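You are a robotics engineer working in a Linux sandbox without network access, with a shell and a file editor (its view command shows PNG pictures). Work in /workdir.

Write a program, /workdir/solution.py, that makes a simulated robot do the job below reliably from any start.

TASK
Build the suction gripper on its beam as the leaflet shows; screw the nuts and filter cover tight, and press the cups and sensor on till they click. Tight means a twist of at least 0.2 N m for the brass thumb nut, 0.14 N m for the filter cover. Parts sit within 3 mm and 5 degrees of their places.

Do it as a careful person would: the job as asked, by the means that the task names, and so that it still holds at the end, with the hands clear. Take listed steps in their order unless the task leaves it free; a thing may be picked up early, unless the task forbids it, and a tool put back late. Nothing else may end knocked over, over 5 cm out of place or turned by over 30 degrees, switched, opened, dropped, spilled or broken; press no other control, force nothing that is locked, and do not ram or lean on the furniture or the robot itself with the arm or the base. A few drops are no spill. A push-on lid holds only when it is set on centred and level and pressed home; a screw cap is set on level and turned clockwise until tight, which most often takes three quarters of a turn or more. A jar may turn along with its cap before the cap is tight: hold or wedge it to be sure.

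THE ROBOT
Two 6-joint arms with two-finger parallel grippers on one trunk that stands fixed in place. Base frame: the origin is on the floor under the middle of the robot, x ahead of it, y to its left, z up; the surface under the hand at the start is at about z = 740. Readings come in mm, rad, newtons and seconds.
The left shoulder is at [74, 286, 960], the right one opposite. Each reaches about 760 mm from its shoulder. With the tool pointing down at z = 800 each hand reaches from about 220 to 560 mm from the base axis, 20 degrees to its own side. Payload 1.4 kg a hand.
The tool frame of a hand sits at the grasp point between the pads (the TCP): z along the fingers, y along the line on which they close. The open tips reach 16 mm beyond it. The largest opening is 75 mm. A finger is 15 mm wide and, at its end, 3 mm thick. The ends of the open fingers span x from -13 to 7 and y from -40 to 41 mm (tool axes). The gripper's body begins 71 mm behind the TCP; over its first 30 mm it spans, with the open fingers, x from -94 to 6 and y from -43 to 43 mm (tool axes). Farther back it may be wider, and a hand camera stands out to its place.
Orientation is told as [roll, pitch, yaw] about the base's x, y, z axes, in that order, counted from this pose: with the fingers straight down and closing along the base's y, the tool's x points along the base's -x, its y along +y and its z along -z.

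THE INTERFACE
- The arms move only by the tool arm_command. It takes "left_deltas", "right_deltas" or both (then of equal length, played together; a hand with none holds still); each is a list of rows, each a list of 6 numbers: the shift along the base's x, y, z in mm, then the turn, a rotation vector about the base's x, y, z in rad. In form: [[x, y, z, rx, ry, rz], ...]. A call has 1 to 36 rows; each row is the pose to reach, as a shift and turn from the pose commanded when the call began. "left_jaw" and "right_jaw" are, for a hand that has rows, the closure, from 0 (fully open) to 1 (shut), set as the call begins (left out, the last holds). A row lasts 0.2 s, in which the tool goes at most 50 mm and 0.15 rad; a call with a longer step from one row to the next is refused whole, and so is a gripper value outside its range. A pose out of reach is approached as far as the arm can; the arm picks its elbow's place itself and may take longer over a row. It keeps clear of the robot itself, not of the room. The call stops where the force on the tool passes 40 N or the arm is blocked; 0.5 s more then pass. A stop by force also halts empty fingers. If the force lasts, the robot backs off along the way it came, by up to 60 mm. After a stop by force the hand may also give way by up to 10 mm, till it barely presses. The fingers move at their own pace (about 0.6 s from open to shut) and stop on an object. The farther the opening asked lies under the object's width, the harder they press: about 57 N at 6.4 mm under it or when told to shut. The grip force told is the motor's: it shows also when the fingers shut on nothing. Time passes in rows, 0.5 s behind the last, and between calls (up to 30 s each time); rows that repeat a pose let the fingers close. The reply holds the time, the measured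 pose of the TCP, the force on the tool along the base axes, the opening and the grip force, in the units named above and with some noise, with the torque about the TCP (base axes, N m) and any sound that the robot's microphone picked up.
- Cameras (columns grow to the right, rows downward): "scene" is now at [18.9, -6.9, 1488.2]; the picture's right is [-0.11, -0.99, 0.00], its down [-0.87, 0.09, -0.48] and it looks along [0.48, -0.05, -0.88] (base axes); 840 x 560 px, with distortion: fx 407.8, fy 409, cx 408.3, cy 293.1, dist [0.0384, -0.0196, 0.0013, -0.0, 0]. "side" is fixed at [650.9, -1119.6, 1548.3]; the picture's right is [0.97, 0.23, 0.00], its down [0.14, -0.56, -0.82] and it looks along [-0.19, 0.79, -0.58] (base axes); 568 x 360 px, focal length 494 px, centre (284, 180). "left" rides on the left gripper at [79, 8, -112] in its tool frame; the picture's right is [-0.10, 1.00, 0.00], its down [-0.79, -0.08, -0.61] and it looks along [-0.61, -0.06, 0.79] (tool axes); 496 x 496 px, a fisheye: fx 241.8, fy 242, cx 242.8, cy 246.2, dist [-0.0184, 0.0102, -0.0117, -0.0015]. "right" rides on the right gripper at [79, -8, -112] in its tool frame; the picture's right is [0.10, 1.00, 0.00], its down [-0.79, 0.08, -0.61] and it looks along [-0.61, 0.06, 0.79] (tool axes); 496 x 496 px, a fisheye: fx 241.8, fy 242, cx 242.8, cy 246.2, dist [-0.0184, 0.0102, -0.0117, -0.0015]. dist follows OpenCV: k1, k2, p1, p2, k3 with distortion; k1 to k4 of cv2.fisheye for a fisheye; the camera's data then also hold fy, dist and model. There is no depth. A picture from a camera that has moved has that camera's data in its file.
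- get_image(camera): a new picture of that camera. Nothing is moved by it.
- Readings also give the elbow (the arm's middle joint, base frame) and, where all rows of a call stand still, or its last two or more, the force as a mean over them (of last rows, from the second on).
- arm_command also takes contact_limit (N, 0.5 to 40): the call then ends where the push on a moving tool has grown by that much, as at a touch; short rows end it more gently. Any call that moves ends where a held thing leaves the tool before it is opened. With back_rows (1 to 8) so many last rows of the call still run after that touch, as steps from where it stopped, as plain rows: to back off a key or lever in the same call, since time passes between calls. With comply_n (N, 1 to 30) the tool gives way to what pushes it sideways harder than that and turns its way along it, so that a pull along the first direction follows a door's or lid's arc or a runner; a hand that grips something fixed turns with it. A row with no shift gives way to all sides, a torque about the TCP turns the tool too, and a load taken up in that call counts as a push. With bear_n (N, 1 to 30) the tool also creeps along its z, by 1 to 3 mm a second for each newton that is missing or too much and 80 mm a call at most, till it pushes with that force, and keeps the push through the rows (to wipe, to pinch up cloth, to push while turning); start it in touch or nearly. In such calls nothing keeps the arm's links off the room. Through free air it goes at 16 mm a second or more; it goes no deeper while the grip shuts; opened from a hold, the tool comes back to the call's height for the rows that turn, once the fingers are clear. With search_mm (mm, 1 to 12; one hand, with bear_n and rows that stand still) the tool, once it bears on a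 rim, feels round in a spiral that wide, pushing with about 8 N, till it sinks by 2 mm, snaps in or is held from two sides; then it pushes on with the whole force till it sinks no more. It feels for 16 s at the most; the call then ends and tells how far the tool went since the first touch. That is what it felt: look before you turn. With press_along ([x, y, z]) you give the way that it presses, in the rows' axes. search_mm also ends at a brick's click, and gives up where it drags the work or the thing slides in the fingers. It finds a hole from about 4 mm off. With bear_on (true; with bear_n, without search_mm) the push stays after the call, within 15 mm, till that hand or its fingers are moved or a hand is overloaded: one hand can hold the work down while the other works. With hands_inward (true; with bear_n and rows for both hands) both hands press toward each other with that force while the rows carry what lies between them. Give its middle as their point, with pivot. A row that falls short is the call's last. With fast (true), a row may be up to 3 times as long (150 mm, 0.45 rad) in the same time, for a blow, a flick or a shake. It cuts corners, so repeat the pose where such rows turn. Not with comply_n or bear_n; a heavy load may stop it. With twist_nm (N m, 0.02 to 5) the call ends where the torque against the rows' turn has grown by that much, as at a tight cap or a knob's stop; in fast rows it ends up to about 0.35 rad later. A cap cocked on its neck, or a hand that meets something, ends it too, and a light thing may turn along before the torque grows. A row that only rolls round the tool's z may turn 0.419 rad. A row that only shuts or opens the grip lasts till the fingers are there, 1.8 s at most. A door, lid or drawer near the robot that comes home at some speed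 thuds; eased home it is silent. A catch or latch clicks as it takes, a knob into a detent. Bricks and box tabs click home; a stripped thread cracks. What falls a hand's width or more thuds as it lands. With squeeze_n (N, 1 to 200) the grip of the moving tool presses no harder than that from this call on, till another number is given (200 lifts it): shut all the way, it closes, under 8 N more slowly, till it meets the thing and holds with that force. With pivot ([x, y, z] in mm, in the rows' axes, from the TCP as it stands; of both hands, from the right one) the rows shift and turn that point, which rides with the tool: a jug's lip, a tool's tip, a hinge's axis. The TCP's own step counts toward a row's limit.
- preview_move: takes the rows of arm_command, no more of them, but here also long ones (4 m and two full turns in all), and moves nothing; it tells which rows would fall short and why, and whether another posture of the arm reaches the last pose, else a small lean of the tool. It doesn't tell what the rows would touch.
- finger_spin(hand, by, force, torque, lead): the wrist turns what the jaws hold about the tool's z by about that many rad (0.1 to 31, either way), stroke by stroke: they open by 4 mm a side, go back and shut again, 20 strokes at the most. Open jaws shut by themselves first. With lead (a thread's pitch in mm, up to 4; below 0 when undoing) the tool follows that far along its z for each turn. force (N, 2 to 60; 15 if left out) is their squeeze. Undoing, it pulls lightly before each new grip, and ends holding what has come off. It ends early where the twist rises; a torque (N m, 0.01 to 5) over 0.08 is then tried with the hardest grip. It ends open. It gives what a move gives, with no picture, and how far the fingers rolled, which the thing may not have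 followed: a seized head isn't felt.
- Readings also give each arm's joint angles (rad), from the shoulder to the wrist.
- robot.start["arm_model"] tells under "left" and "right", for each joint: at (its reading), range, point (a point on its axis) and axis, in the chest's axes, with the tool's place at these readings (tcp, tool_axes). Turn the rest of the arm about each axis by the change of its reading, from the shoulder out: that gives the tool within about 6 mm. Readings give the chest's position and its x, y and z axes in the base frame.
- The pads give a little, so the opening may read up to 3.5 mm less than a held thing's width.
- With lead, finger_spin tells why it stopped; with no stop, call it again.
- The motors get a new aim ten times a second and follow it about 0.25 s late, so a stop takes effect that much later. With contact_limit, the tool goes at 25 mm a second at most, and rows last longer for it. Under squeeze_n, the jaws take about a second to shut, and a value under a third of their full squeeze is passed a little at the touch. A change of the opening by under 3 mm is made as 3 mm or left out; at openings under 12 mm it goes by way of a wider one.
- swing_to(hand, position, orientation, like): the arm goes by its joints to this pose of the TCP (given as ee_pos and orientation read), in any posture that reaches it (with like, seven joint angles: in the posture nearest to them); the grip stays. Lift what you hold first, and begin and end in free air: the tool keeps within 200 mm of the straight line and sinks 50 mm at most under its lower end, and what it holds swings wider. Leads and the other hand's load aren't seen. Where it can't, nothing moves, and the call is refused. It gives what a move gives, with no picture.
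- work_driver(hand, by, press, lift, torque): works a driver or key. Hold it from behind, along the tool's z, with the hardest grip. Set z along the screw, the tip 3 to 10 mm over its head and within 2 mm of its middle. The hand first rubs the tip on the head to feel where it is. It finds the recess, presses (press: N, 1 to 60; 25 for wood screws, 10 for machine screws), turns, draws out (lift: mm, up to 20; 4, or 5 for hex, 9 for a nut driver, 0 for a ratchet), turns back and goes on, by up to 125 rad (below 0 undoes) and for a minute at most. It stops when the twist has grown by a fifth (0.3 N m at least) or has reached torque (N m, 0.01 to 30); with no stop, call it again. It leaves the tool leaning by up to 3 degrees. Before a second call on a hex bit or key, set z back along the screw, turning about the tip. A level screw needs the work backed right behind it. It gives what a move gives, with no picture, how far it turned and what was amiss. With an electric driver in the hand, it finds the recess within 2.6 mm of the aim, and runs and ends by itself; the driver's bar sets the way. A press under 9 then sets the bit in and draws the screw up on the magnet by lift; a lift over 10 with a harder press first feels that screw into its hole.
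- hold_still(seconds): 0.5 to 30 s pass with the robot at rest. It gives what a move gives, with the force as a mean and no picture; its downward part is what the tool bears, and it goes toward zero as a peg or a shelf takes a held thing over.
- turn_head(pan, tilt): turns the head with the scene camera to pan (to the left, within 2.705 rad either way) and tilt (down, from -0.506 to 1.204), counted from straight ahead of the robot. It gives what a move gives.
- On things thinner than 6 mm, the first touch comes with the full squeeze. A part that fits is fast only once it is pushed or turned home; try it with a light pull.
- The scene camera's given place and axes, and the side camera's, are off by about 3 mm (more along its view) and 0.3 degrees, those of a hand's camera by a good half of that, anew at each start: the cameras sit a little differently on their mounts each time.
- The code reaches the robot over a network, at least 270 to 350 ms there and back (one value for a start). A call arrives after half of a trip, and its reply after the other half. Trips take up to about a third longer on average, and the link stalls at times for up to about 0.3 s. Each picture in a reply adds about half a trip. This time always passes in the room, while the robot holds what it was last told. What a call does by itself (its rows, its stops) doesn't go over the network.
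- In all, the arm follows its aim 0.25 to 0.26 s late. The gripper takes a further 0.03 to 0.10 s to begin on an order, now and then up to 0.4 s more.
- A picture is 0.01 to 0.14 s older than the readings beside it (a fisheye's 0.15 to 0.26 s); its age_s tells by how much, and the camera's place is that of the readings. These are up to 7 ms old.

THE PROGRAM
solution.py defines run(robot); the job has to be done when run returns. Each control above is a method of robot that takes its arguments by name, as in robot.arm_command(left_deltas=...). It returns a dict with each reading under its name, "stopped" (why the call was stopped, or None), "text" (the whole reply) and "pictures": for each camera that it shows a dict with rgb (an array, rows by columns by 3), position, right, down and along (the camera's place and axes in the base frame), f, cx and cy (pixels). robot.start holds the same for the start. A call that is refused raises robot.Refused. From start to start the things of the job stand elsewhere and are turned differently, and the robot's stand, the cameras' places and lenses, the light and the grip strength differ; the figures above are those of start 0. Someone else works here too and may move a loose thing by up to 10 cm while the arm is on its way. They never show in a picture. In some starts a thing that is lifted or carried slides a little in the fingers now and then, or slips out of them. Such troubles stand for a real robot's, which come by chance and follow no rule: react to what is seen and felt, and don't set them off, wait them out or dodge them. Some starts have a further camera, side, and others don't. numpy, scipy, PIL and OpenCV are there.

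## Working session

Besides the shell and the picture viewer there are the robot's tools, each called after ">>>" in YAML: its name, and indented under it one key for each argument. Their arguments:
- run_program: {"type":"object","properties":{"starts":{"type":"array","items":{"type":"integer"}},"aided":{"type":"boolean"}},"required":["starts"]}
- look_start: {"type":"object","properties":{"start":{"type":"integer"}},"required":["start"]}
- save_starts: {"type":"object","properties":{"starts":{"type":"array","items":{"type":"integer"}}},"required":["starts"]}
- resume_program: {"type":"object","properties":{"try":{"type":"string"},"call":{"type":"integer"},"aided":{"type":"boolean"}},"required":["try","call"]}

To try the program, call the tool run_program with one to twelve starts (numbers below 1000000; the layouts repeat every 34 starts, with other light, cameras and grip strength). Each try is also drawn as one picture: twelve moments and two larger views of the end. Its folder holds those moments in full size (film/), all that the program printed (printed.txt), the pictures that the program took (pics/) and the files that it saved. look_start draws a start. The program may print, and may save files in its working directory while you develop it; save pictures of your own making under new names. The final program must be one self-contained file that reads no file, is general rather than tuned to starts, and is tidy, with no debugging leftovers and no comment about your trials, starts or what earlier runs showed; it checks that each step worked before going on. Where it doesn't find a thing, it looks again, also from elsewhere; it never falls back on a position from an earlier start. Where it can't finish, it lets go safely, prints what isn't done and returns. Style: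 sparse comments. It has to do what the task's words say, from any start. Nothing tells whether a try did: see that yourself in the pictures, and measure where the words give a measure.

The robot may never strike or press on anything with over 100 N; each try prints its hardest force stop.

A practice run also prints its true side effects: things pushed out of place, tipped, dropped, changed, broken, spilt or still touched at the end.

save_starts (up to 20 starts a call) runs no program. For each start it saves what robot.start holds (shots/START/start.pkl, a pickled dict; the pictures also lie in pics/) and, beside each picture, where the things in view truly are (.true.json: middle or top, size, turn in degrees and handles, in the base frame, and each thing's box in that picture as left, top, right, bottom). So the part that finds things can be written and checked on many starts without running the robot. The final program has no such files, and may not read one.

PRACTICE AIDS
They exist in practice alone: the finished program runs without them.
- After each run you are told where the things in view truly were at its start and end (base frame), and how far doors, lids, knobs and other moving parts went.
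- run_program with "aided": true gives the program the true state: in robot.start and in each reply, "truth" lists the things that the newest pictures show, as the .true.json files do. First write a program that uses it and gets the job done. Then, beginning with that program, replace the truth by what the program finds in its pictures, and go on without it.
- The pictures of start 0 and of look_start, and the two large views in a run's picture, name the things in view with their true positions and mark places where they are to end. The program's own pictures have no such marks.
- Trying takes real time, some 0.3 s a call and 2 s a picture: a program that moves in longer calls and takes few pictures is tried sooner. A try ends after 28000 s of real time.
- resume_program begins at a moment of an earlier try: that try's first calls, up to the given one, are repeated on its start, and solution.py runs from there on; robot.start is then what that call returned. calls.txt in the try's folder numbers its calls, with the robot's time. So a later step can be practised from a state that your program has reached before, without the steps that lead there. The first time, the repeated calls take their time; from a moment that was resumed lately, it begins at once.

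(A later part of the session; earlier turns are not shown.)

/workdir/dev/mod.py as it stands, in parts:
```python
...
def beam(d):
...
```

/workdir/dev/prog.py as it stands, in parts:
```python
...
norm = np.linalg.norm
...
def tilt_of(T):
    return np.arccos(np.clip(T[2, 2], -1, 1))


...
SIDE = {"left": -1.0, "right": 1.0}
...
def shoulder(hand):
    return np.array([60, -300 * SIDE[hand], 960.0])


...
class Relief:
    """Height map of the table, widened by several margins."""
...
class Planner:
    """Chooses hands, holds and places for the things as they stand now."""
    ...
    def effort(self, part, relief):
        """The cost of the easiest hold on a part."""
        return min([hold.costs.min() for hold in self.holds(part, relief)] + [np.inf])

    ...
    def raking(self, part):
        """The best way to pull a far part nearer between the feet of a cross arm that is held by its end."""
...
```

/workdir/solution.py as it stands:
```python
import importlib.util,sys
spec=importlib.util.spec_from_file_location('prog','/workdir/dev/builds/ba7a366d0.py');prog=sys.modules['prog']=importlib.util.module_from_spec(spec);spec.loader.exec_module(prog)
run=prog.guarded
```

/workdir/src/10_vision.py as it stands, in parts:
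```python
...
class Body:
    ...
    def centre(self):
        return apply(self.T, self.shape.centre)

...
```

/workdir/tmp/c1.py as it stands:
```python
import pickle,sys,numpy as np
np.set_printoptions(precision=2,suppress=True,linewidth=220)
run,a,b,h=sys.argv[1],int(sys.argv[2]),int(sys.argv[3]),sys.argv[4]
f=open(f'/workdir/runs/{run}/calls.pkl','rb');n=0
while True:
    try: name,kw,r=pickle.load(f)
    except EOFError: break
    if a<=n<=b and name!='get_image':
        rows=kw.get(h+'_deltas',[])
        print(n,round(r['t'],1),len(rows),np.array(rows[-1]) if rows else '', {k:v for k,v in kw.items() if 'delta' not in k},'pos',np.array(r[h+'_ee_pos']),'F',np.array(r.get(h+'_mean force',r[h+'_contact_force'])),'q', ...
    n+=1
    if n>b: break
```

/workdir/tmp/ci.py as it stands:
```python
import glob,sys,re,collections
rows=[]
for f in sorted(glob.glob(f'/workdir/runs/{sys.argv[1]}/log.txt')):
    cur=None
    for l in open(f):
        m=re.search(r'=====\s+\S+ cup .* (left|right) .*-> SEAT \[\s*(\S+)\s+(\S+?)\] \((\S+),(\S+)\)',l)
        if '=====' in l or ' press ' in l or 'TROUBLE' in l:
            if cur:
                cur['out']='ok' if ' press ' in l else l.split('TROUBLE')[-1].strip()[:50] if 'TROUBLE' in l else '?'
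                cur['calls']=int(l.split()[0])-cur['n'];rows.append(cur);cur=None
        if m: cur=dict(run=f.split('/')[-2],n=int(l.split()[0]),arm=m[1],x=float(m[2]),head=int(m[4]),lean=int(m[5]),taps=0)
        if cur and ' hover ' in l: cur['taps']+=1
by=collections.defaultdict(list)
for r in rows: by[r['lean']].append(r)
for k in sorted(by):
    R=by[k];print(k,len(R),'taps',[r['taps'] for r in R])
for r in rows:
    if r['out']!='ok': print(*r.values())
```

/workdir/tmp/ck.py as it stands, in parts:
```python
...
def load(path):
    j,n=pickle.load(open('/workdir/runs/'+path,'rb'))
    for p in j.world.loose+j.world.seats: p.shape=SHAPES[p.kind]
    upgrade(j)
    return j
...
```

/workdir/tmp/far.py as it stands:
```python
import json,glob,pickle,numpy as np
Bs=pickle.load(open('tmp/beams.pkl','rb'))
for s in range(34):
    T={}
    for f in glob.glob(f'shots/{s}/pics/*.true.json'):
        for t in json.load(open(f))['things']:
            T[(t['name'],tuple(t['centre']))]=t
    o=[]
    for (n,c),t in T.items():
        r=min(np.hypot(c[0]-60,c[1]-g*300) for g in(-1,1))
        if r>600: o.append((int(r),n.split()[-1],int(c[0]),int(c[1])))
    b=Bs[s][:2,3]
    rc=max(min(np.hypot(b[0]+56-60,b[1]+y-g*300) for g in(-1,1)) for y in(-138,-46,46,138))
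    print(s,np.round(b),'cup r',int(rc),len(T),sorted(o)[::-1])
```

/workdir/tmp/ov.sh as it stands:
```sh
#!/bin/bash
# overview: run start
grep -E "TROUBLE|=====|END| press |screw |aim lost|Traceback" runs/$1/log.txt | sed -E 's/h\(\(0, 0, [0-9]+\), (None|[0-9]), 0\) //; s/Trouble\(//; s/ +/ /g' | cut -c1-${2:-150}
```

```bash
cd /workdir; bash tmp/ov.sh 050_start50 170 | head -70
```

```text
 43 121.2 ===== RAKE cup [ 778. -179.] 15.2 cross arm at [504. 124.] tilt 0 right h((0, -56, 22), 0, 0) o38 pick(89,50) -> [ 706. -201.] (17,50)
 47 135.3 TROUBLE Moved('a part nearby has been moved') 
 57 163.7 ===== RAKE cup [ 778. -179.] 15.2 cross arm at [503. 123.] tilt 0 right h((0, -56, 22), 0, 0) o38 pick(89,50) -> [ 706. -201.] (17,50)
 87 230.4 ===== unload 7.6 cross arm at [ 694. -205.] tilt 3 right h((0, -56, 22), 0, 0) o36 pick(17,45) -> [ 460. -200.] (0,45)
 103 262.4 ===== 3.7 cross arm at [449. 119.] tilt 0 right o38 pick(99,45) -> SEAT [ 640. -111.] (0,45)
 191 421.8 ===== 4.0 cross arm at [449. 283.] tilt 0 left o38 pick(84,40) -> SEAT [640. 167.] (0,40)
 216 473.9 ===== 5.7 cross arm at [527. 324.] tilt 0 left o38 pick(87,45) -> SEAT [640. 74.] (0,45)
 247 532.3 ===== 5.3 nut at [588. -41.] tilt 0 right o42 pick(22,30) -> [422. 72.] (45,30)
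 265 571.9 ===== 6.4 cross arm at [ 519. -200.] tilt 0 right o38 pick(0,55) -> SEAT [640. -18.] (0,55)
 299 638.7 ===== 1.9 nut at [577. 214.] tilt 0 left o42 pick(-22,40) -> SEAT [640. 167.] (-15,40)
 324 687.6 screw nut left [ 40. 30. -52.5]
 431 1001.8 ===== 2.6 nut at [423. 71.] tilt 0 right o42 pick(45,40) -> SEAT [ 640. -111.] (15,40)
 463 1064.7 screw nut right [ 45. 60. -22.5]
 645 1619.5 TROUBLE 'the nut is not tight') 
 647 1624.7 screw nut right [ 55. 67.5 -37.5]
 698 1800.3 aim lost [ -3.05 5.85 -21.83 5.6 -45.46 -20.14] [ 0. 0. -0. -0. 1. 1.] [ 0.3 1.6 -1.2]
 712 1822.4 ===== 3.0 nut at [710. 367.] tilt 0 left o42 pick(7,45) -> SEAT [640. 74.] (-22,45)
 746 1885.2 screw nut left [ 45. 15. -60.]
 867 2232.6 ===== 9.2 nut at [571. 325.] tilt 43 left o42 pick(0,35) -> [422. 72.] (-30,-5)
 884 2266.1 ===== 4.2 nut at [421. 75.] tilt 0 right o42 pick(45,50) -> SEAT [640. -18.] (22,50)
 910 2316.4 screw nut right [50. 60. -7.5]
 930 2362.6 TROUBLE 'the right arm fell short') 
 933 2371.2 screw nut left [ 55. 7.5 -60. ]
 934 2376.1 aim lost [-40.26 -23.45 95.22 -46.08 -43.77 -8.42] [-1. -1. 1. 1. 1. 1.] [-1.1 -0.4 -0.4]
1038 2687.8 ===== 4.9 cup at [533. -8.] tilt 0 left o39 pick(-30,50) -> SEAT [696. 167.] (-15,50)
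1079 2753.2 press cup left [-15. 50.]
1094 2781.8 ===== 5.7 cup at [ 496. -254.] tilt 0 right o39 pick(7,55) -> SEAT [ 696. -111.] (15,55)
1121 2828.4 press cup right [15. 55.]
1141 2870.0 ===== 7.6 cup at [398. 13.] tilt 0 left o39 pick(-38,55) -> SEAT [696. 74.] (-15,55)
1193 2960.5 press cup left [-22.5 60. ]
1213 3004.1 ===== 20.7 cup at [ 711. -199.] tilt 0 right o39 pick(38,50) -> [ 488. -300.] (0,50)
1238 3058.1 ===== 0.6 cup at [392. 274.] tilt 0 left o39 pick(-7,30) -> SEAT [584. 167.] (-15,30)
1280 3123.9 press cup left [-15. 30.]
1290 3143.4 ===== 0.8 cup at [ 407. -232.] tilt 0 right o39 pick(7,30) -> SEAT [ 584. -111.] (22,30)
1318 3192.0 press cup right [22.5 35. ]
1329 3211.2 ===== 1.9 cup at [ 441. -367.] tilt 0 right o39 pick(-7,40) -> SEAT [584. -18.] (30,40)
1365 3269.6 press cup right [30. 40.]
1375 3287.1 ===== 4.2 cup at [ 489. -298.] tilt 0 right o39 pick(0,20) -> [420. 70.] (45,20)
1406 3350.3 ===== 4.2 cup at [420. 70.] tilt 0 left o39 pick(-30,20) -> [512. 178.] (-15,20)
1422 3385.2 ===== 4.2 cup at [512. 177.] tilt 0 left o39 pick(-15,20) -> [528. 288.] (0,20)
1442 3420.7 ===== 4.2 cup at [525. 287.] tilt 0 left o39 pick(0,20) -> [512. 175.] (-15,20)
1473 3478.3 ===== 4.2 cup at [511. 178.] tilt 0 left o39 pick(-15,20) -> [435. 298.] (0,20)
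1490 3509.0 ===== 4.2 cup at [434. 297.] tilt 0 left o39 pick(0,20) -> [512. 175.] (-15,20)
1507 3538.9 ===== 4.2 cup at [512. 177.] tilt 0 left o39 pick(-15,20) -> [528. 288.] (0,20)
1538 3597.3 ===== 4.2 cup at [523. 285.] tilt 0 left o39 pick(0,20) -> [512. 175.] (-15,20)
1556 3634.6 ===== 4.2 cup at [511. 178.] tilt 0 left o39 pick(-15,20) -> [438. 292.] (0,20)
1587 3692.8 ===== 4.2 cup at [437. 291.] tilt 0 left o39 pick(0,20) -> [512. 175.] (-15,20)
1602 3719.7 ===== 4.2 cup at [512. 176.] tilt 0 left o39 pick(-15,20) -> [528. 288.] (0,20)
1620 3751.1 ===== 4.2 cup at [525. 286.] tilt 0 left o39 pick(0,20) -> [512. 175.] (-15,20)
1638 3783.2 ===== 4.2 cup at [513. 177.] tilt 0 left o39 pick(-15,20) -> [528. 288.] (0,20)
1654 3811.6 ===== 4.2 cup at [525. 284.] tilt 0 left o39 pick(0,20) -> [420. 302.] (0,20)
1669 3838.9 ===== 4.2 cup at [419. 304.] tilt 0 left o39 pick(0,20) -> [512. 175.] (-15,20)
1699 3905.6 ===== 4.2 cup at [511. 175.] tilt 0 left o39 pick(-15,20) -> [528. 292.] (0,20)
1714 3932.4 ===== 4.2 cup at [526. 292.] tilt 0 left o39 pick(0,20) -> [420. 300.] (0,20)
1744 3993.5 ===== 4.2 cup at [420. 300.] tilt 0 left o39 pick(0,20) -> [512. 175.] (-15,20)
1760 4022.4 ===== 4.2 cup at [513. 176.] tilt 0 left o39 pick(-15,20) -> [528. 288.] (0,20)
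1776 4050.9 ===== 4.2 cup at [527. 285.] tilt 0 left o39 pick(0,20) -> [420. 300.] (0,20)
1805 4113.8 ===== 4.2 cup at [417. 300.] tilt 0 left o39 pick(0,20) -> [512. 175.] (-15,20)
1822 4144.0 ===== 4.2 cup at [511. 174.] tilt 0 left o39 pick(-15,20) -> [528. 292.] (0,20)
1837 4171.1 ===== 4.2 cup at [525. 291.] tilt 0 left o39 pick(0,20) -> [420. 300.] (0,20)
1859 4211.6 ===== 4.2 cup at [418. 300.] tilt 0 left o39 pick(0,20) -> [512. 175.] (-15,20)
1888 4267.0 END by time
1888 4267.0 STOP Traceback (most recent call last):
 if time.time()-T0>85*60: note('END by time');raise 'time')
```

```bash
cd /workdir; grep -n "blob" runs/050_start50/log.txt | head -50 | cut -c1-170; cat runs/050_start50/printed.txt | tail -5; ls runs/050_start50/ck | sort -n | tr '\n' ' '
```

```text
21:  30   63.8   blob ['cross arm'] 0 [450. 285.] 0.89 0.67 ('cross arm', array([448.3, 283. , 763.4]), 0)
22:  30   63.8   blob ['cross arm'] 0 [505.  122.5] 0.88 0.8 ('cross arm', array([503.8, 123.7, 763.4]), 0)
23:  30   63.8   blob ['cross arm'] 0 [527.5 322.5] 0.88 0.77 ('cross arm', array([526.5, 324. , 763.4]), 0)
24:  30   63.8   blob ['cross arm'] 0 [450.  117.5] 0.88 0.66 ('cross arm', array([448.6, 119. , 763.4]), 0)
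25:  30   63.8   blob ['nut', 'sensor'] 0 [587.77 -42.85] 0.89 0.63 ('nut', array([588.5, -40.6, 747. ]), 0)
26:  30   63.8   blob ['nut', 'sensor'] 0 [576.31 214.45] 0.89 0.67 ('nut', array([577.4, 214.4, 747. ]), 0)
27:  30   63.8   blob ['nut', 'sensor'] 0 [569.82 326.28] 0.89 0.59 ('nut', array([571.1, 325.5, 750.8]), 44)
28:  30   63.8   blob ['nut', 'sensor'] 0 [ 720.35 -356.26] 0.88 0.62 ('sensor', array([ 724.1, -357.8,  749. ]), 90)
29:  30   63.8   blob ['nut', 'sensor'] 0 [707.83 366.26] 0.88 0.68 ('nut', array([710.1, 366.5, 747. ]), 0)
30:  30   63.8   blob ['cup'] 0 [398.19  12.54] 0.88 0.9 ('cup', array([398.2,  13.5, 751.5]), 0)
31:  30   63.8   blob ['cup'] 0 [ 408.05 -231.65] 0.87 0.76 ('cup', array([ 406.8, -231.8,  751.5]), 0)
32:  30   63.8   blob ['cup'] 0 [ 443.2  -368.61] 0.87 0.57 ('cup', array([ 440.5, -367. ,  751.5]), 0)
33:  30   63.8   blob ['cup'] 0 [ 495.89 -256.57] 0.87 0.92 ('cup', array([ 496.2, -254.1,  751.5]), 0)
34:  30   63.8   blob ['cup'] 0 [390.78 275.  ] 0.87 0.86 ('cup', array([391.7, 273.5, 751.5]), 0)
35:  30   63.8   blob ['cup'] 0 [ 776.57 -179.04] 0.86 0.7 ('cup', array([ 777.8, -179.1,  751.5]), 0)
36:  30   63.8   blob ['cup'] 0 [532.    -1.53] 0.79 0.77 ('cup', array([533.4,  -8.2, 759.5]), 0)
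37:  30   63.8   blob ['cup'] 0 [ 772.44 -129.88] 0.79 0.64 ('cup', array([ 778.5, -128. ,  751.5]), 0)
38:  30   63.8   blob ['cover', 'filter'] 0 [ 552.43 -283.53] 0.81 0.69 ('cover', array([ 549.9, -276.6,  757.7]), 0)
39:  30   63.8   blob ['cover', 'filter'] 0 [ 557.07 -341.05] 0.44 0.42 ('filter', array([ 552. , -337.8,  751.1]), 0)
40:  30   63.8   blob ['cover', 'filter'] 0 [477.69 106.46] 0.43 0.15 ('cover', array([478.7, 109.6, 757.7]), 0)
41:  30   63.8   blob ['cover', 'filter'] 0 [ 552.02 -337.14] 0.66 0.42 ('filter', array([ 551.9, -337.5,  751.1]), 0)
46:  36  101.4   blob ['nut', 'sensor'] 0 [569.95 325.05] 0.89 0.54 ('nut', array([571.4, 325.4, 750.6]), 43)
50:  43  121.2   blob ['nut', 'sensor'] 0 [ 720.56 -361.03] 0.89 0.44 ('sensor', array([ 725. , -357.4,  749. ]), 90)
63:  57  163.7   blob ['cross arm'] 0 [450.  282.5] 0.89 0.77 ('cross arm', array([448.5, 283.1, 763.4]), 0)
64:  57  163.7   blob ['cross arm'] 0 [450. 120.] 0.89 0.68 ('cross arm', array([449.4, 119.2, 763.4]), 0)
97: 103  262.4   blob ['nut', 'sensor'] 0 [ 726.62 -387.87] 0.57 0.43 ('nut', array([ 725.2, -385.1,  748.3]), 38)
98: 103  262.4   blob ['cup'] 0 [ 716.23 -197.43] 0.88 0.65 ('cup', array([ 710.7, -198.5,  751.5]), 0)
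Stopped: time
Not done: cup, cup, filter, cover, sensor
30.pkl 49.pkl 97.pkl 191.pkl 216.pkl 247.pkl 265.pkl 299.pkl 324.pkl 431.pkl 463.pkl 647.pkl 712.pkl 746.pkl 867.pkl 884.pkl 910.pkl 933.pkl 1038.pkl 1079.pkl 1094.pkl 1121.pkl 1141.pkl 1193.pkl 1213.pkl 1238.pkl 1280.pkl 1290.pkl 1318.pkl 1329.pkl 1365.pkl 1375.pkl 1406.pkl 1422.pkl 1442.pkl 1473.pkl 1490.pkl 1507.pkl 1538.pkl 1556.pkl 1587.pkl 1602.pkl 1620.pkl 1638.pkl 1654.pkl 1669.pkl 1699.pkl 1714.pkl 1744.pkl 1760.pkl 1776.pkl 1805.pkl 1822.pkl 1837.pkl 1859.pkl 1888.pkl 
```

```bash
cd /workdir; cat tmp/ck.py; cat tmp/s1.py; cat dev/hook.py; cat build.py; ls dev/x shots 2>/dev/null | head -80
```

```text
import sys,pickle;sys.path.insert(0,'/workdir/dev');import prog;from prog import *
sys.modules['prog']=prog
def load(path):
    j,n=pickle.load(open('/workdir/runs/'+path,'rb'))
    for p in j.world.loose+j.world.seats: p.shape=SHAPES[p.kind]
    upgrade(j)
    return j
def upgrade(j):
    if hasattr(prog,'upgrade_job'): prog.upgrade_job(j)
def showholds(P,p,rel=None):
    for h in P.holds(p,rel or Relief(P.world,p)):
        i,k=lowest_index(h.costs);print('   ',h.arm.name,h.handle.point,h.handle.axis,h.handle.lift,h.opening,round(np.degrees(wrap(h.headings[i]))),round(np.degrees(LEANS[k])),h.costs[i,k].round(1))
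from ck import *
import time
for path in sys.argv[1:]:
    j=load(path);w=j.world
    print(path,'beam',w.beam.p,[s.kind[:3] for s in w.fitted])
    for p in list(w.loose):
        P=Planner(w,j.arms);e=P.effort(p,Relief(w,[p]))
        print(' ',p.kind,(p.centre-w.beam.p).round(),round(np.degrees(tilt_of(p.T))),round(e,1))
        if e>30:
          for it in range(5):
            t=time.time();m=P.shoving(p)
            if m.part is None: print('     none',round(time.time()-t,1));break
            ax=m.start[:3,2]
            print('     ',round(m.cost,1),m.arm.name,'axis',ax.round(2),'y',m.start[:3,1].round(2),'tip',(apply(m.start,PINCH)-w.beam.p).round(),'stroke',m.stroke.round(),round(time.time()-t,1),'s')
            w.loose.remove(p);p=w.resting(p.kind,p.T[:3,:3],(p.centre+m.stroke-7*unit(m.stroke))[:2]);w.loose.append(p)
            P=Planner(w,j.arms);e=P.effort(p,Relief(w,[p]));print('       ->',(p.centre-w.beam.p).round(),round(e,1))
            if e<30: break

# ======== development hook
import pickle,sys,time,traceback
np.set_printoptions(precision=2,suppress=True,linewidth=200)
LOG=open('log.txt','a',buffering=1) if os.path.basename(os.getcwd())[:3].isdigit() else sys.stdout
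class Tap:
    def __init__(s,robot,n=0):
        s.r=robot;s.start=robot.start;s.Refused=robot.Refused;s.n=n;s.t=0;s.truth=robot.start.get('truth');s.f=open('calls.pkl','wb')
        pickle.dump(('start',{},dict(robot.start)),s.f)
    def __getattr__(s,name):
        if name.startswith('__'): raise AttributeError(name)
        def call(**kw):
            r=getattr(s.r,name)(**kw);s.n+=1;s.t=r.get('t',s.t);s.truth=r.get('truth',s.truth)
            pickle.dump((name,kw,dict(r)),s.f);s.f.flush()
            extra=[f'{k}={v}' for k,v in r.items() if v is not None and not k.startswith(('left_','right_','chest','head')) and 'joints allow' not in k and k not in('t','text','pictures','truth','stops so far')]
            if extra and name!='get_image': note('   !',*extra)
            return r
        return call
    def __reduce__(s): return (int,())
TAP=[None]
def note(*a):
    t=TAP[0];print(f'{t.n:4d} {t.t:6.1f}' if t else '',*[np.round(x,2) if isinstance(x,(float,np.ndarray)) else x for x in a],file=LOG)
def overlay(view,bodies,others=(),k=2):
    im=cv2.resize((255*np.clip(view.image[:,:,::-1]/255.,0,1)**.9).astype(np.uint8),None,fx=k,fy=k,interpolation=cv2.INTER_CUBIC)
    for b in bodies:
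        P,G,g,w=view.outline([b],[o for o in list(bodies)+list(others) if o is not b])
        if not len(P): continue
        uv,n=view.lens.across(inv(view.C),P,G);d,q=match(view.image,uv,n,g,2.5)
        for u,a,c in zip(uv,d,q): cv2.circle(im,tuple(np.round(k*(u+.5)-.5).astype(int)),1 if k>2 else 0,(0,255,0) if c>0 and abs(a)<.7 else (0,255,255) if c>0 else (0,0,255),-1)
    return im[::-1,::-1].copy() if view.lens.fisheye else im
def snap(tag,view,bodies=(),others=()):
    os.makedirs('v',exist_ok=True);im=view.image;view.image=np.clip(im,0,400).astype(np.float16)
    pickle.dump((view,[b.T for b in bodies],[b.shape for b in bodies],[Body(b.shape,b.T) for b in others]),open(f'v/{TAP[0].n:04d}_{tag.replace(" ","_")}.pkl','wb'));view.image=im
def deg(x): return np.r_[x[:3],np.degrees(x[3:])]
def guarded(robot):
    import traceback
    try: run(robot)
    except Exception as e:
        traceback.print_exc(file=LOG);print('EXC',repr(e)[:200])
NAMES={'blue cross arm':'cross arm','white filter element':'filter','brass thumb nut':'nut','red suction cup':'cup'}
RESUME=None
def tap(robot):
    TAP[0]=Tap(robot);return TAP[0]
def restored(job):
    if not RESUME: return job
    j,n=pickle.load(open('/workdir/runs/'+RESUME,'rb'));j.robot=job.robot;job.robot.n=n;j.begin=lambda:None
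    for a in j.arms: a.robot=job.robot
    for p in j.world.loose+j.world.seats: p.shape=SHAPES[p.kind]
    upgrade_job(j)
    return j
def checkpoint(job,shaken):
    if shaken: return
    job.__dict__.pop('begin',None);os.makedirs('ck',exist_ok=True)
    pickle.dump((job,TAP[0].n),open(f'ck/{TAP[0].n}.pkl','wb'));note('checkpoint','cpu',round(time.process_time()))
def true_of(b):
    T=[t for t in TAP[0].truth or [] if norm(np.array(t['centre'][:2])-b.centre[:2])<15 and NAMES.get(t['name'])==b.kind]
    return [(t['centre'],t['tilt'],t['yaw'],t['foot_top_z']) for t in T]
def describe(m):
    if isinstance(m,Shove): return f'SHOVE {m.cost:.1f} {m.part.kind} at {m.part.centre.round()} tilt {np.degrees(tilt_of(m.part.T)):.0f} {m.arm.name} axis {m.start[:3,2]} y {m.start[:3,1]} tip {apply(m.start,PINCH).round()} stroke {m.stroke.round()}'
    return ('RAKE %s %s '%(m.raked.kind,m.raked.centre[:2].round()) if m.raked else '')+f"{m.cost:5.1f} {m.part.kind:9s} at {m.part.centre[:2].round()} tilt {np.degrees(tilt_of(m.part.T)):.0f} {m.hold.arm.name} h{m.hold.handle.point,m.hold.handle.axis,m.hold.handle.lift}{' PINCH %.0f'%np.degrees(m.hold.handle.roll) if m.hold.handle.reach!=GRIP else ''} o{m.hold.opening:.0f} pick({np.degrees(wrap(m.heading)):.0f},{np.degrees(m.lean):.0f}) -> {'SEAT '+str(m.seat.p[:2].round()) if m.seat else m.spot.round()} ({np.degrees(wrap(m.end_heading)):.0f},{np.degrees(m.end_lean):.0f})"
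def upgrade_job(j):
    j.__dict__.setdefault('attempt',None);j.world.__dict__.setdefault('blobs',[]);j.world.__dict__.setdefault('vacated',[]);j.world.__dict__.setdefault('shoved',[])
    for a in j.arms: a.__dict__.setdefault('failures',[])
    for p in j.world.loose+j.world.seats: p.__dict__.setdefault('inspected',False);p.__dict__.setdefault('score',1.0)
def my_start():
    b=os.path.basename(os.getcwd());return int(b.split('start')[1].split('_')[0]) if 'start' in b else int(os.environ.get('START',0))
"""build.py            -> dev/prog.py only
   build.py dev [RESUME] -> solution.py that loads src + hook (development only)
   build.py FILE       -> the same with FILE appended
   build.py final      -> self-contained solution.py"""
import glob,sys,hashlib,re
src=''.join(open(f).read() for f in sorted(glob.glob('/workdir/src/*.py')))
mode=sys.argv[1] if len(sys.argv)>1 else None
full=src+open('/workdir/dev/hook.py').read()+(open(mode).read() if mode not in(None,'final','dev') else '')
if len(sys.argv)>2: full+=f'\nRESUME={sys.argv[2]!r}\n'
open('/workdir/dev/prog.py','w').write(full)
if mode=='final':
    out=''.join(l for l in src.splitlines(True) if not re.match(r'\s*(note|snap|checkpoint|probe_note)\(|\s*robot = tap\(|\s*job = restored\(|\s*C0 = ',l))
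    compile(out,'solution.py','exec');open('/workdir/solution.py','w').write(out)
elif mode:
    f='/workdir/dev/builds/b%s.py'%hashlib.md5(full.encode()).hexdigest()[:8];open(f,'w').write(full)
    open('/workdir/solution.py','w').write(f'''import importlib.util,sys
spec=importlib.util.spec_from_file_location('prog',{f!r});prog=sys.modules['prog']=importlib.util.module_from_spec(spec);spec.loader.exec_module(prog)
run=prog.guarded
''')
dev/x:
far.py
full.py
mini.py
mini2.py
press.py
short.py
shove.py
x1.py
x2.py
x3.py
x4.py

shots:
0
1
10
11
12
13
14
15
16
17
18
19
2
20
21
22
23
24
25
26
27
28
29
3
30
31
32
33
34
35
4
5
6
7
8
9
```

```bash
cd /workdir; python3 build.py; cd tmp; cat > r1.py <<'E'
from ck import *
for path in sys.argv[1:]:
    j=load(path);w=j.world;P=Planner(w,j.arms)
    print(path,'beam',w.beam.p,[s.kind[:3] for s in w.fitted])
    bare=Relief(w,w.loose)
    for p in w.loose:
        d=min(norm(p.centre[:2]-shoulder(h)[:2]) for h in SIDE)
        if d>640:
            r=P.raking(p)
            print('  ',p.kind,p.centre.round(),round(np.degrees(tilt_of(p.T))),'dist',round(d),'effort bare',round(P.effort(p,bare),1),'now',round(P.effort(p,Relief(w,[p])),1),'rake',round(r.cost,1))
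E
python3 r1.py 050_start50/ck/30.pkl 050_start50/ck/97.pkl 050_start50/ck/191.pkl 050_start50/ck/265.pkl; cat /workdir/dev/x/far.py
```

```text
050_start50/ck/30.pkl beam [640.29  28.06 740.  ] []
   sensor [ 724. -358.  749.] 90 dist 667 effort bare 5.5 now 5.5 rake 2.3
   nut [710. 367. 747.] 0 dist 654 effort bare 1.0 now 1.0 rake inf
   cup [ 778. -179.  752.] 0 dist 728 effort bare 21.5 now 21.5 rake 15.2
   cup [ 779. -128.  752.] 0 dist 739 effort bare inf now inf rake inf
050_start50/ck/97.pkl beam [640.29  28.06 740.  ] []
   nut [710. 367. 747.] 0 dist 654 effort bare 1.0 now 1.0 rake inf
   cup [ 709. -199.  751.] 0 dist 657 effort bare 2.5 now 2.5 rake 5.4
   cup [ 779. -128.  752.] 0 dist 739 effort bare inf now inf rake inf
   sensor [ 725. -357.  749.] 90 dist 667 effort bare 6.3 now 6.3 rake 1.9
050_start50/ck/191.pkl beam [640.29  28.06 740.  ] ['cro']
   nut [710. 367. 747.] 0 dist 654 effort bare 1.0 now 1.0 rake inf
   cup [ 779. -128.  752.] 0 dist 739 effort bare inf now inf rake inf
   sensor [ 725. -357.  749.] 90 dist 667 effort bare 6.1 now 6.1 rake 1.8
   cup [ 711. -199.  752.] 0 dist 659 effort bare 2.7 now 2.7 rake 5.5
050_start50/ck/265.pkl beam [640.29  28.06 740.  ] ['cro', 'cro', 'cro']
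   nut [710. 367. 747.] 0 dist 654 effort bare 1.0 now 1.0 rake inf
   cup [ 779. -128.  752.] 0 dist 739 effort bare inf now inf rake inf
   sensor [ 725. -357.  749.] 90 dist 667 effort bare 6.6 now 6.6 rake 2.0
   cup [ 711. -199.  752.] 0 dist 659 effort bare 3.0 now 3.0 rake 5.6

T0=time.time();_ck=checkpoint
def checkpoint(job,shaken):
    _ck(job,shaken)
    far=[p for p in job.world.loose if min(norm((p.centre-shoulder(h))[:2]) for h in SIDE)>672]
    if time.time()-T0>13*60 or (not far and not shaken and not any(map(job.world.missing,NEEDED))): note('END',[p.centre for p in far]);raise Trouble('end')
```

```bash
cd /workdir; python3 - <<'E'
import json,glob,numpy as np
for s in range(34):
    seen={}
    for f in glob.glob(f'shots/{s}/**/*.true.json',recursive=True):
        d=json.load(open(f))
        L=d if isinstance(d,list) else d.get('things',d)
        for t in L:
            if isinstance(t,dict) and 'centre' in t: seen[(t['name'],tuple(t['centre']))]=t
    out=[]
    for (n,c),t in seen.items():
        r=min(np.hypot(c[0]-60,c[1]-y) for y in(300,-300))
        if r>660 and any(k in n for k in('cup','nut','filter','cross')): out.append((n.split()[-1],c[:2],round(r)))
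    print(s,out)
E
```

```text
0 []
1 [('cup', (722.0, -211.0), 668), ('nut', (734.0, 343.0), 675)]
2 [('nut', (758.0, 222.0), 702)]
3 []
4 []
5 []
6 []
7 []
8 []
9 []
10 []
11 []
12 []
13 [('nut', (731.0, 254.0), 673)]
14 []
15 []
16 [('cup', (783.0, -127.0), 743), ('cup', (782.0, -178.0), 732)]
17 []
18 [('arm', (792.0, 387.0), 737)]
19 []
20 []
21 []
22 []
23 [('cup', (689.0, -46.0), 678), ('nut', (793.0, 272.0), 734)]
24 []
25 []
26 []
27 []
28 [('nut', (668.0, 29.0), 666)]
29 []
30 []
31 []
32 []
33 []
```

```bash
cd /workdir; awk '$1>=1060 && $1<=1110' runs/050_start55/log.txt | cut -c1-200 | grep -v "look " | head -60; python3 tmp/c1.py 050_start55 1078 1100 right | cut -c1-200
```

```text
1060 2372.6 above [ 0.7  -0.05 25.42] 1.2
1061 2374.2 touch [ 0.28 -0.05 24.16]
1062 2377.4   force 19 0.1 [ 0.56 -0.07 -5.26] [-3.04  0.49  2.1 ]
1063 2381.0    ! heard=snap
1063 2381.0   force 23 0.1 [ 1.77 -0.43 -8.6 ] [-0.39 -0.16  2.3 ]
1066 2384.6   measure cup 0.89 93 [ 0.05 -0.08  0.17  0.53 -0.38  0.  ]
1066 2384.6 pressed True 0.17 [([598.0, -70.0, 825.0], 0, 100.0, [814.0, 837.0])]
1066 2384.6 checkpoint cpu 118
1066 2384.6 =====   4.3 cup       at [ 723. -244.] tilt 0 right h((0, 0, 13), None, 0) o39 pick(15,50) -> SEAT [598.  22.] (30,50)
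1069 2392.8   refit cup 0.55 91 [-0.29 -3.94 -1.13 -0.    0.    0.  ] [ 723.01 -244.18  751.52]
1071 2395.7   refit cup 0.71 67 [-0.01  0.48 -0.27  0.    0.   -0.  ] [ 722.72 -248.12  750.4 ]
1074 2401.1 at grasp [-0.02 -0.13  0.74  0.23 -0.54 -0.06]
1075 2403.1 closed 20.5 1.1 []
1078 2410.5   held cup 0.42 42 [-0.01 -0.11 -0.84 -0.06 -0.16  0.  ] 20.5 range -3.25 -0.14
1078 2410.5   slid? 0.78 48 [ 0.15  0.91 -0.97  1.64 -3.21 -0.01]
1078 2410.5   pin 0.62 31 [0.16 0.21 0.38]
1080 2413.4   held cup 0.27 76 [ 0.36  0.28  0.05 -0.02 -0.07 -0.01] 20.5 range -2.86 -0.17
1080 2413.4   slid? 0.76 51 [ 0.62  0.43 -0.    0.43 -0.84  0.  ]
1080 2413.4   pin 0.64 32 [0.17 0.78 0.51]
1085 2421.1   held cup 0.43 75 [-2.01 -1.44  1.71  2.57 -3.67 -0.05] 20.5 range -6.09 -0.22
1085 2421.1   slid? 0.54 39 [ 1.21 -0.07  1.99 -0.04  0.05  0.01]
1085 2421.1   slid? 0.7 50 [ 1.62  0.31  3.79 -0.87  1.21  0.01]
1085 2421.1   pin 0.58 25 [0.16 0.22 0.47]
1090 2427.8   held cup 0.72 49 [ 1.63  1.08  0.01  0.85 -1.63  0.02] 20.1 range -1.38 -0.18
1090 2427.8   pin 0.57 31 [0.1  0.12 0.31]
1091 2429.8    ! heard=thud
1095 2434.0   held cup 0.02 67 [ 0.07  0.06 -0.08  0.03 -0.02  0.  ] 20.1 range -3.2 -0.16
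1095 2434.0   slid? 0.39 69 [ 0.45  1.2  -5.35 -1.69  4.12 -0.03]
1095 2434.0   slid? 0.23 72 [-0.09  0.74 -2.3   4.83 -8.23  0.08]
1095 2434.0    absent? cup [599.64  22.7  837.9 ] 0.02 67.66 0.01
1095 2434.0 TROUBLE Moved('the cup is not in the fingers') 
1097 2438.4 checkpoint cpu 121
1103 2448.6   search 0.61 722 0.61 722 [0. 0. 0. 0. 0. 0.]
1103 2448.6   blob ['cup'] 0 [578.95  14.4 ] 0.77 0.28 ('cup', array([574.9,  14.9, 750.2]), 74)
1079 2413.4 7 [ 5.45 -5.89 -8.01 -0.03  0.06 -0.01] {} pos [606.5  20.2 843.5] F [-3.7 -2.4 -0.3] q [0.532, 1.031, 0.983, 0.337, 1.593, 0.049] None
1081 2416.1 6 [-3.83  7.02 -0.66 -0.01  0.02  0.02] {} pos [603.7  24.5 842.8] F [-3.1 -2.  -1.1] q [0.539, 1.056, 0.927, 0.394, 1.592, 0.047] None
1082 2417.9 5 [-0.56 -0.35 -0.54 -0.    0.   -0.  ] {} pos [602.4  23.6 842.1] F [-0.9 -1.3 -1. ] q [0.539, 1.056, 0.929, 0.398, 1.592, 0.049] None
1083 2419.7 5 [ 0.33  0.2   0.26  0.   -0.    0.  ] {} pos [600.9  25.  841.6] F [-0.9 -1.1 -0.8] q [0.543, 1.054, 0.932, 0.398, 1.592, 0.049] None
1084 2421.1 3 [ 1.32  0.63  3.6   0.   -0.01 -0.01] {'fast': True} pos [598.4  22.3 831.8] F [ 5.3  2.7 -0.2] q [0.543, 1.066, 0.937, 0.401, 1.592, 0.037] None
1086 2423.6 3 [-1.71 -1.65 -8.18 -0.02  0.01  0.01] {'fast': True} pos [601.6  23.4 833.7] F [ 1.5  1.  -0.2] q [0.543, 1.068, 0.935, 0.387, 1.592, 0.028] None
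1087 2425.0 3 [ 2.68  1.16  1.82  0.   -0.02  0.01] {'fast': True} pos [601.5  24.6 833.9] F [-1.9 -1.1 -0.9] q [0.543, 1.07, 0.93, 0.389, 1.593, 0.038] None
1088 2426.3 3 [-0.09  0.42  0.09  0.01  0.   -0.01] {'fast': True} pos [598.2  22.7 831.8] F [-0.3 -0.7  0.2] q [0.543, 1.068, 0.932, 0.407, 1.593, 0.038] None
1089 2427.8 3 [-3.2  -1.94 -2.36 -0.01  0.02 -0.  ] {'fast': True} pos [601.5  24.8 834.2] F [ 1.2  0.  -0.3] q [0.543, 1.068, 0.934, 0.387, 1.593, 0.038] None
1091 2429.8 3 [ 3.41  2.07  2.57  0.01 -0.02  0.  ] {'fast': True} pos [599.3  23.1 828.3] F [-0.9  0.  -0.6] q [0.545, 1.077, 0.93, 0.398, 1.593, 0.026] None
1092 2431.2 3 [-2.58 -1.89 -6.73 -0.02  0.01  0.01] {'fast': True} pos [599.3  20.9 832.6] F [3.3 2.2 0. ] q [0.543, 1.056, 0.962, 0.379, 1.604, 0.026] None
1093 2432.6 3 [ 0.72 -2.    5.04 -0.   -0.02 -0.01] {'fast': True} pos [602.9  22.7 833.3] F [ 3.4  2.  -0.5] q [0.543, 1.054, 0.972, 0.346, 1.606, 0.038] None
1094 2434.0 3 [ 4.41  3.21  2.84  0.02 -0.02 -0.01] {'fast': True} pos [603.1  23.1 833.4] F [0.5 0.  0.6] q [0.543, 1.056, 0.969, 0.347, 1.606, 0.049] None
1096 2436.1 2 [-0.31  0.38 -0.15  0.01  0.   -0.01] {} pos [603.2  23.5 833.6] F [ 0.5  0.3 -0.2] q [0.543, 1.056, 0.969, 0.347, 1.606, 0.049] None
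1097 2438.4 8 [-0.47 -0.74 31.02  0.   -0.    0.  ] {} pos [605.2  24.8 871. ] F [-1.8 -1.  -0.2] q [0.543, 1.019, 0.897, 0.438, 1.606, 0.049] None
1098 2440.3 5 [-1.62 -3.05 -0.86 -0.02  0.04  0.01] {'right_jaw': 0.0} pos [604.   24.1 870.3] F [-0.6 -0.5 -0.5] q [0.539, 1.049, 0.826, 0.511, 1.588, 0.044] None
1100 2443.9 11 [ 1.09 -2.14 -1.49  0.07 -0.04  0.52] {'right_jaw': 0.0} pos [606.   21.7 870.9] F [-2.5 -0.9 -0.5] q [0.443, 1.08, 0.792, 0.525, 1.127, -0.382] None
```

```bash
cd /workdir; python3 tmp/ci.py "050_*" | cut -c1-150 | tail -90
```

```text
10 1 taps [9]
15 4 taps [1, 1, 1, 1]
20 32 taps [10, 1, 2, 1, 1, 1, 1, 1, 1, 3, 1, 1, 1, 1, 1, 0, 1, 2, 1, 1, 3, 1, 1, 1, 1, 1, 2, 0, 3, 1, 1, 1]
25 8 taps [2, 1, 1, 1, 1, 1, 1, 1]
30 13 taps [2, 1, 2, 1, 3, 2, 1, 1, 1, 2, 1, 2, 2]
35 12 taps [2, 1, 6, 1, 4, 2, 0, 14, 5, 2, 6, 2]
40 13 taps [14, 1, 1, 1, 1, 6, 1, 0, 3, 1, 1, 1, 1]
45 6 taps [5, 1, 1, 1, 5, 5]
50 6 taps [2, 0, 6, 0, 1, 14]
55 7 taps [5, 3, 0, 2, 1, 3, 1]
050_start41 860 right 604.0 22 40 14 Trouble('the cup does not find its pin') 226
050_start41 1141 left 604.0 -38 55 5 Moved('the cup has turned in the fingers') 65
050_start41 1342 left 491.0 -22 20 10 Moved('the cup has turned in the fingers') 119
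050_start41 1513 right 491.0 30 20 2 Moved('the cup is not in the fingers') 49
050_start42 946 right 649.0 38 55 0 Moved('a part nearby has been moved') 6
050_start48 1108 right 594.0 30 45 1 Moved('the cup has turned in the fingers') 24
050_start48 1144 left 594.0 -30 40 6 Moved('the cup has slid off its pin') 94
050_start48 1250 left 595.0 -30 40 1 Moved('the cup has turned in the fingers') 25
050_start48 1288 left 595.0 -30 40 0 Moved('the cup has turned in the fingers') 14
050_start48 1381 left 482.0 -22 20 0 Moved('the cup is not where it was') 2
050_start55 1066 right 598.0 30 50 0 Moved('the cup is not in the fingers') 29
050_start59 694 left 603.0 -15 35 0 Trouble('the hand does not get to the cup') 25
050_start59 721 left 603.0 -15 35 14 Trouble('the cup does not find its pin') 177
050_start62 946 right 652.0 22 50 0 Moved('no room for the fingers at the cup') 5
050_start63 1067 right 446.0 45 35 6 Moved('the cup has turned in the fingers') 117
050_start63 1198 left 446.0 -22 20 0 Moved('the cup is not where it was') 3
050_start65 764 right 548.0 38 50 14 Trouble('the cup does not find its pin') 302
```

```bash
cd /workdir; awk '$1>=764 && $1<=1070' runs/050_start65/log.txt | grep -E "TAP|hover|TROUBLE|=====" | cut -c1-170 | head -44; echo; awk '$1>=1205 && $1<=1262' runs/050_start55/log.txt | grep -vE "look |blob|search" | cut -c1-170 | head -70
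```

```text
 764 1896.8 =====   4.1 cup       at [ 710. -246.] tilt 0 right h((0, 0, 13), None, 0) o39 pick(30,50) -> SEAT [548.  29.] (38,50)
 789 1942.9 hover [0.22 0.  ] [-1.27  0.06] [-0.4  -0.01 11.31] [ 1.21 -0.82] [([555.0, 31.0, 836.0], 3, 117.0, [825.0, 848.0])]
 791 1945.7 TAP [0.22 0.  ] [-1.27  0.06] [-2.12 -0.34  8.25] 7.64 [ 1.8  -0.95] [([555.0, 30.0, 833.0], 5, 117.0, [821.0, 845.0])]
 795 1951.5 hover [0.62 0.  ] [0.48 0.02] [ 1.58 -0.09 12.28] [ 0.53 -1.22] [([557.0, 32.0, 837.0], 5, 117.0, [824.0, 849.0])]
 797 1954.3 TAP [0.62 0.  ] [0.48 0.02] [ 2.49  0.11 10.52] 11.12 [-2.36 -1.25] [([557.0, 32.0, 832.0], 9, 116.0, [819.0, 845.0])]
 799 1956.9 TAP [0.62 0.  ] [0.48 0.02] [2.78 0.21 9.26] 9.93 [ 4.08 -1.38] [([557.0, 32.0, 831.0], 13, 115.0, [818.0, 845.0])]
 806 1968.1 hover [0.62 0.  ] [0.07 0.02] [ 0.97 -0.06 11.48] [ 0.27 -1.33] [([553.0, 28.0, 835.0], 9, 113.0, [821.0, 848.0])]
 808 1970.6 TAP [0.62 0.  ] [0.07 0.02] [-1.69  0.47  6.41] 6.15 [ 4.96 -1.59] [([552.0, 28.0, 829.0], 23, 109.0, [814.0, 845.0])]
 810 1973.2 TAP [0.62 0.  ] [0.07 0.02] [-1.94  0.39  6.35] 6.05 [ 5.95 -1.66] [([552.0, 28.0, 829.0], 23, 109.0, [814.0, 845.0])]
 835 2009.9 hover [-1.25 -0.25] [-1.15 -0.97] [ 0.13 -1.04 12.98] [ 1.93 -0.74] [([553.0, 29.0, 839.0], 17, 110.0, [825.0, 854.0])]
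 837 2014.1 TAP [-1.25 -0.25] [-1.15 -0.97] [ 0.41 -0.86 14.1 ] 14.12 [ 1.77 -0.67] [([553.0, 29.0, 840.0], 16, 110.0, [825.0, 855.0])]
 839 2016.5 TAP [-1.25 -0.25] [-1.15 -0.97] [ 0.22 -0.85 14.2 ] 14.21 [ 1.75 -0.66] [([553.0, 29.0, 840.0], 16, 110.0, [825.0, 855.0])]
 845 2024.3 hover [-1.38 -0.12] [-1.34 -0.13] [ 0.26 -0.26 14.43] [ 1.91 -1.1 ] [([553.0, 27.0, 839.0], 17, 110.0, [824.0, 853.0])]
 847 2028.5 TAP [-1.38 -0.12] [-1.34 -0.13] [-0.36 -1.31 13.68] 13.66 [ 2.16 -1.12] [([553.0, 28.0, 839.0], 17, 110.0, [824.0, 854.0])]
 849 2031.0 TAP [-1.38 -0.12] [-1.34 -0.13] [-0.58 -2.06 12.86] 12.83 [ 2.29 -1.14] [([553.0, 28.0, 839.0], 17, 110.0, [824.0, 854.0])]
 860 2045.7 hover [-1.25  0.5 ] [-1.31  0.42] [ 0.18  0.31 13.94] [ 1.92 -2.7 ] [([554.0, 29.0, 841.0], 16, 110.0, [827.0, 855.0])]
 862 2049.7 TAP [-1.25  0.5 ] [-1.31  0.42] [-0.58 -0.55 16.52] 16.5 [ 0.85 -2.15] [([554.0, 29.0, 842.0], 16, 110.0, [827.0, 856.0])]
 864 2053.9 TAP [-1.25  0.5 ] [-1.31  0.42] [-0.73 -0.53 16.47] 16.45 [ 0.74 -2.16] [([554.0, 29.0, 841.0], 16, 110.0, [827.0, 856.0])]
 885 2081.6 hover [-0.62 -0.38] [-2.79  1.32] [-0.44  1.12 17.79] [ 0.06 -2.81] [([554.0, 30.0, 843.0], 16, 111.0, [828.0, 857.0])]
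 887 2084.0 TAP [-0.62 -0.38] [-2.79  1.32] [-0.64  1.12 17.56] 17.54 [ 0.04 -2.8 ] [([554.0, 30.0, 843.0], 16, 111.0, [828.0, 857.0])]
 889 2086.5 TAP [-0.62 -0.38] [-2.79  1.32] [-0.81  1.15 17.52] 17.5 [ 0.05 -2.8 ] [([554.0, 30.0, 843.0], 16, 111.0, [828.0, 857.0])]
 910 2115.1 hover [-0.62 -0.38] [-2.03  0.62] [ 0.4   0.39 18.26] [-0.17  0.61] [([554.0, 34.0, 843.0], 16, 110.0, [828.0, 858.0])]
 912 2119.0 TAP [-0.62 -0.38] [-2.03  0.62] [ 0.11  3.19 17.57] 17.57 [-0.04  0.53] [([554.0, 34.0, 843.0], 16, 110.0, [828.0, 857.0])]
 914 2121.5 TAP [-0.62 -0.38] [-2.03  0.62] [ 0.02  3.53 17.62] 17.62 [-0.01  0.54] [([554.0, 34.0, 843.0], 16, 110.0, [828.0, 857.0])]
 935 2151.9 hover [-0.62 -0.38] [-1.82  0.5 ] [ 0.82  0.3  19.18] [-0.34 -0.5 ] [([557.0, 31.0, 844.0], 15, 109.0, [830.0, 859.0])]
 937 2154.4 TAP [-0.62 -0.38] [-1.82  0.5 ] [ 0.74  0.34 18.9 ] 18.92 [-0.3 -0.6] [([557.0, 31.0, 844.0], 15, 109.0, [830.0, 859.0])]
 939 2156.8 TAP [-0.62 -0.38] [-1.82  0.5 ] [ 0.7   0.18 19.05] 19.06 [-0.3  -0.64] [([558.0, 30.0, 844.0], 15, 109.0, [830.0, 859.0])]
 960 2184.4 hover [-0.62 -0.38] [-1.85  0.03] [ 1.05 -0.13 20.39] [-0.66 -3.3 ] [([558.0, 30.0, 845.0], 15, 109.0, [831.0, 859.0])]
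 962 2186.9 TAP [-0.62 -0.38] [-1.85  0.03] [ 0.89 -0.21 20.16] 20.18 [-0.68 -3.3 ] [([558.0, 30.0, 845.0], 15, 109.0, [831.0, 859.0])]
 964 2189.3 TAP [-0.62 -0.38] [-1.85  0.03] [ 0.82 -0.28 20.15] 20.16 [-0.73 -3.32] [([559.0, 30.0, 845.0], 15, 109.0, [831.0, 859.0])]
 986 2219.2 hover [-0.5 -0.5] [-2.09  1.58] [ 0.29  1.41 18.21] [-0.1  -1.21] [([557.0, 33.0, 843.0], 16, 110.0, [828.0, 857.0])]
 988 2221.6 TAP [-0.5 -0.5] [-2.09  1.58] [ 0.33  1.87 17.45] 17.46 [-0.11 -1.21] [([557.0, 33.0, 843.0], 16, 110.0, [828.0, 857.0])]
 990 2224.1 TAP [-0.5 -0.5] [-2.09  1.58] [ 0.43  2.02 17.67] 17.69 [-0.18 -1.2 ] [([557.0, 33.0, 843.0], 16, 110.0, [828.0, 857.0])]
1011 2258.5 hover [-0.5 -0.5] [-1.72  2.11] [ 0.67  1.93 18.1 ] [-0.43 -0.82] [([557.0, 33.0, 843.0], 16, 110.0, [828.0, 857.0])]
1013 2260.9 TAP [-0.5 -0.5] [-1.72  2.11] [ 0.62  2.08 17.71] 17.73 [-0.48 -0.83] [([557.0, 33.0, 843.0], 16, 110.0, [828.0, 857.0])]
1015 2263.4 TAP [-0.5 -0.5] [-1.72  2.11] [ 0.68  2.68 17.82] 17.84 [-0.52 -0.82] [([557.0, 33.0, 843.0], 16, 110.0, [828.0, 857.0])]
1036 2294.3 hover [-0.5 -0.5] [-1.22 -0.22] [ 1.03 -0.4  17.47] [-0.5   0.26] [([559.0, 32.0, 842.0], 16, 110.0, [827.0, 857.0])]
1038 2296.8 TAP [-0.5 -0.5] [-1.22 -0.22] [ 1.17 -0.95 17.  ] 17.05 [-0.6   0.25] [([559.0, 32.0, 842.0], 16, 110.0, [827.0, 857.0])]
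1040 2299.2 TAP [-0.5 -0.5] [-1.22 -0.22] [ 1.29 -0.92 17.25] 17.3 [-0.78  0.23] [([559.0, 32.0, 842.0], 16, 110.0, [827.0, 857.0])]
1061 2327.1 hover [ 0.12 -0.38] [-0.48 -1.46] [ 1.93 -1.63 18.13] [-1.66 -1.76] [([560.0, 31.0, 843.0], 16, 109.0, [829.0, 857.0])]
1063 2329.6 TAP [ 0.12 -0.38] [-0.48 -1.46] [ 1.85 -1.69 18.11] 18.16 [-1.79 -1.8 ] [([560.0, 31.0, 843.0], 16, 109.0, [828.0, 857.0])]
1065 2332.0 TAP [ 0.12 -0.38] [-0.48 -1.46] [ 1.79 -1.76 18.1 ] 18.16 [-1.89 -1.82] [([560.0, 31.0, 843.0], 16, 109.0, [828.0, 857.0])]
1066 2334.0 TROUBLE Trouble('the cup does not find its pin') 
1069 2337.7 TROUBLE Trouble('no place for the cup') 

1205 2646.2   held cup 0.75 80 [ 1.69 -0.71 -0.41 -0.11 -0.66 -0.01] 21.1 range -1.43 -0.26
1205 2646.2   pin 0.6 27 [0.34 1.44 0.56]
1205 2646.2 hover [-0.25  0.  ] [ 0.   -0.25] [ 0.57 -0.2   9.99] [-1.81 -1.51] [([599.0, 117.0, 835.0], 5, -34.0, [823.0, 848.0])]
1207 2648.6   held cup 0.59 80 [-0.12  0.31  0.42  0.12 -0.09  0.01] 21.1 range -3.65 -0.27
1207 2648.6   slid? 0.81 79 [ 2.2  -0.51 -0.44 -1.23 -3.86 -0.01]
1207 2648.6   pin 0.64 8 [ 0.07 -0.32  0.26]
1207 2648.6 TAP [-0.25  0.  ] [ 0.   -0.25] [-0.04  2.1   3.96] 3.95 [-5.19 -1.79] [([598.0, 117.0, 828.0], 7, -34.0, [815.0, 842.0])]
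1211 2654.8   measure cup 0.71 86 [ 0.42  0.78  1.3  -1.72  0.99 -0.  ]
1211 2654.8 checkpoint cpu 134
1211 2654.8 press cup left [-22.5  35. ]
1220 2668.8 above [ 0.17  0.07 26.91] 1.3
1221 2670.4 touch [-1.17 -0.02 20.21]
1222 2673.6   force 19 0.1 [ 1.19  0.08 -3.9 ] [-1.17  0.49  2.7 ]
1223 2677.2   force 23 0.1 [ 1.62  0.1  -4.57] [-3.06 -0.18  1.9 ]
1224 2680.8   force 25 0.25 [ 2.9   0.18 -4.5 ] [-1.15  0.18  4.4 ]
1225 2685.0   force 28 0 [ 2.69 -0.96 -4.61] [2.66 0.88 4.6 ]
1226 2688.6   force 28 0.35 [ 3.06 -0.93 -4.88] [-1.58 -0.11  4.1 ]
1227 2692.6   force 32 0.15 [ 2.74 -0.73 -5.22] [-2.11 -0.65  1.6 ]
1230 2696.2   measure cup 0.83 95 [ 0.44  0.81  1.17 -1.32  0.2   0.  ]
1230 2696.2 pressed False 1.17 [([599.0, 117.0, 827.0], 0, -18.0, [815.0, 838.0])]
1236 2708.9 examine cup 0.9 [ 0.33  1.38  1.91 -0.51 -0.35  0.  ]
1236 2708.9 TROUBLE Trouble('the cup did not click') 
1238 2713.4 checkpoint cpu 135
1238 2713.4 press cup left [-22.5  35. ]
1248 2729.5 above [-1.12 -1.4  27.55] 1.91
1249 2731.1 touch [-1.98 -1.28 25.76]
1250 2734.3   force 19 0.1 [ 2.72 -0.42 -4.36] [-1.33 -0.45  3.  ]
1251 2737.9   force 23 0.1 [ 2.64 -1.33 -5.3 ] [-0.38 -0.38  3.7 ]
1252 2741.5   force 25 0.25 [ 3.94 -1.6  -6.32] [-1.63 -1.02  3.2 ]
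1253 2745.7   force 28 0 [ 3.36 -2.   -4.67] [-1.75  0.02  2.7 ]
1254 2749.3   force 28 0.35 [ 5.31 -1.85 -5.61] [-1.55  0.32  2.8 ]
1255 2753.1   force 32 0.15 [ 4.78 -1.89 -7.2 ] [0.14 0.17 2.6 ]
1257 2756.7    ! heard=thud
1258 2756.7   measure cup 0.06 97 [-0.06 -0.04 -1.69  0.29 -0.17  0.  ]
1258 2756.7    absent? cup [597.48 114.42 824.58] 0.06 97.97 0.01
1258 2756.7 pressed False None [([584.0, 108.0, 750.0], 82, -66.0, [735.0, 765.0])]
```

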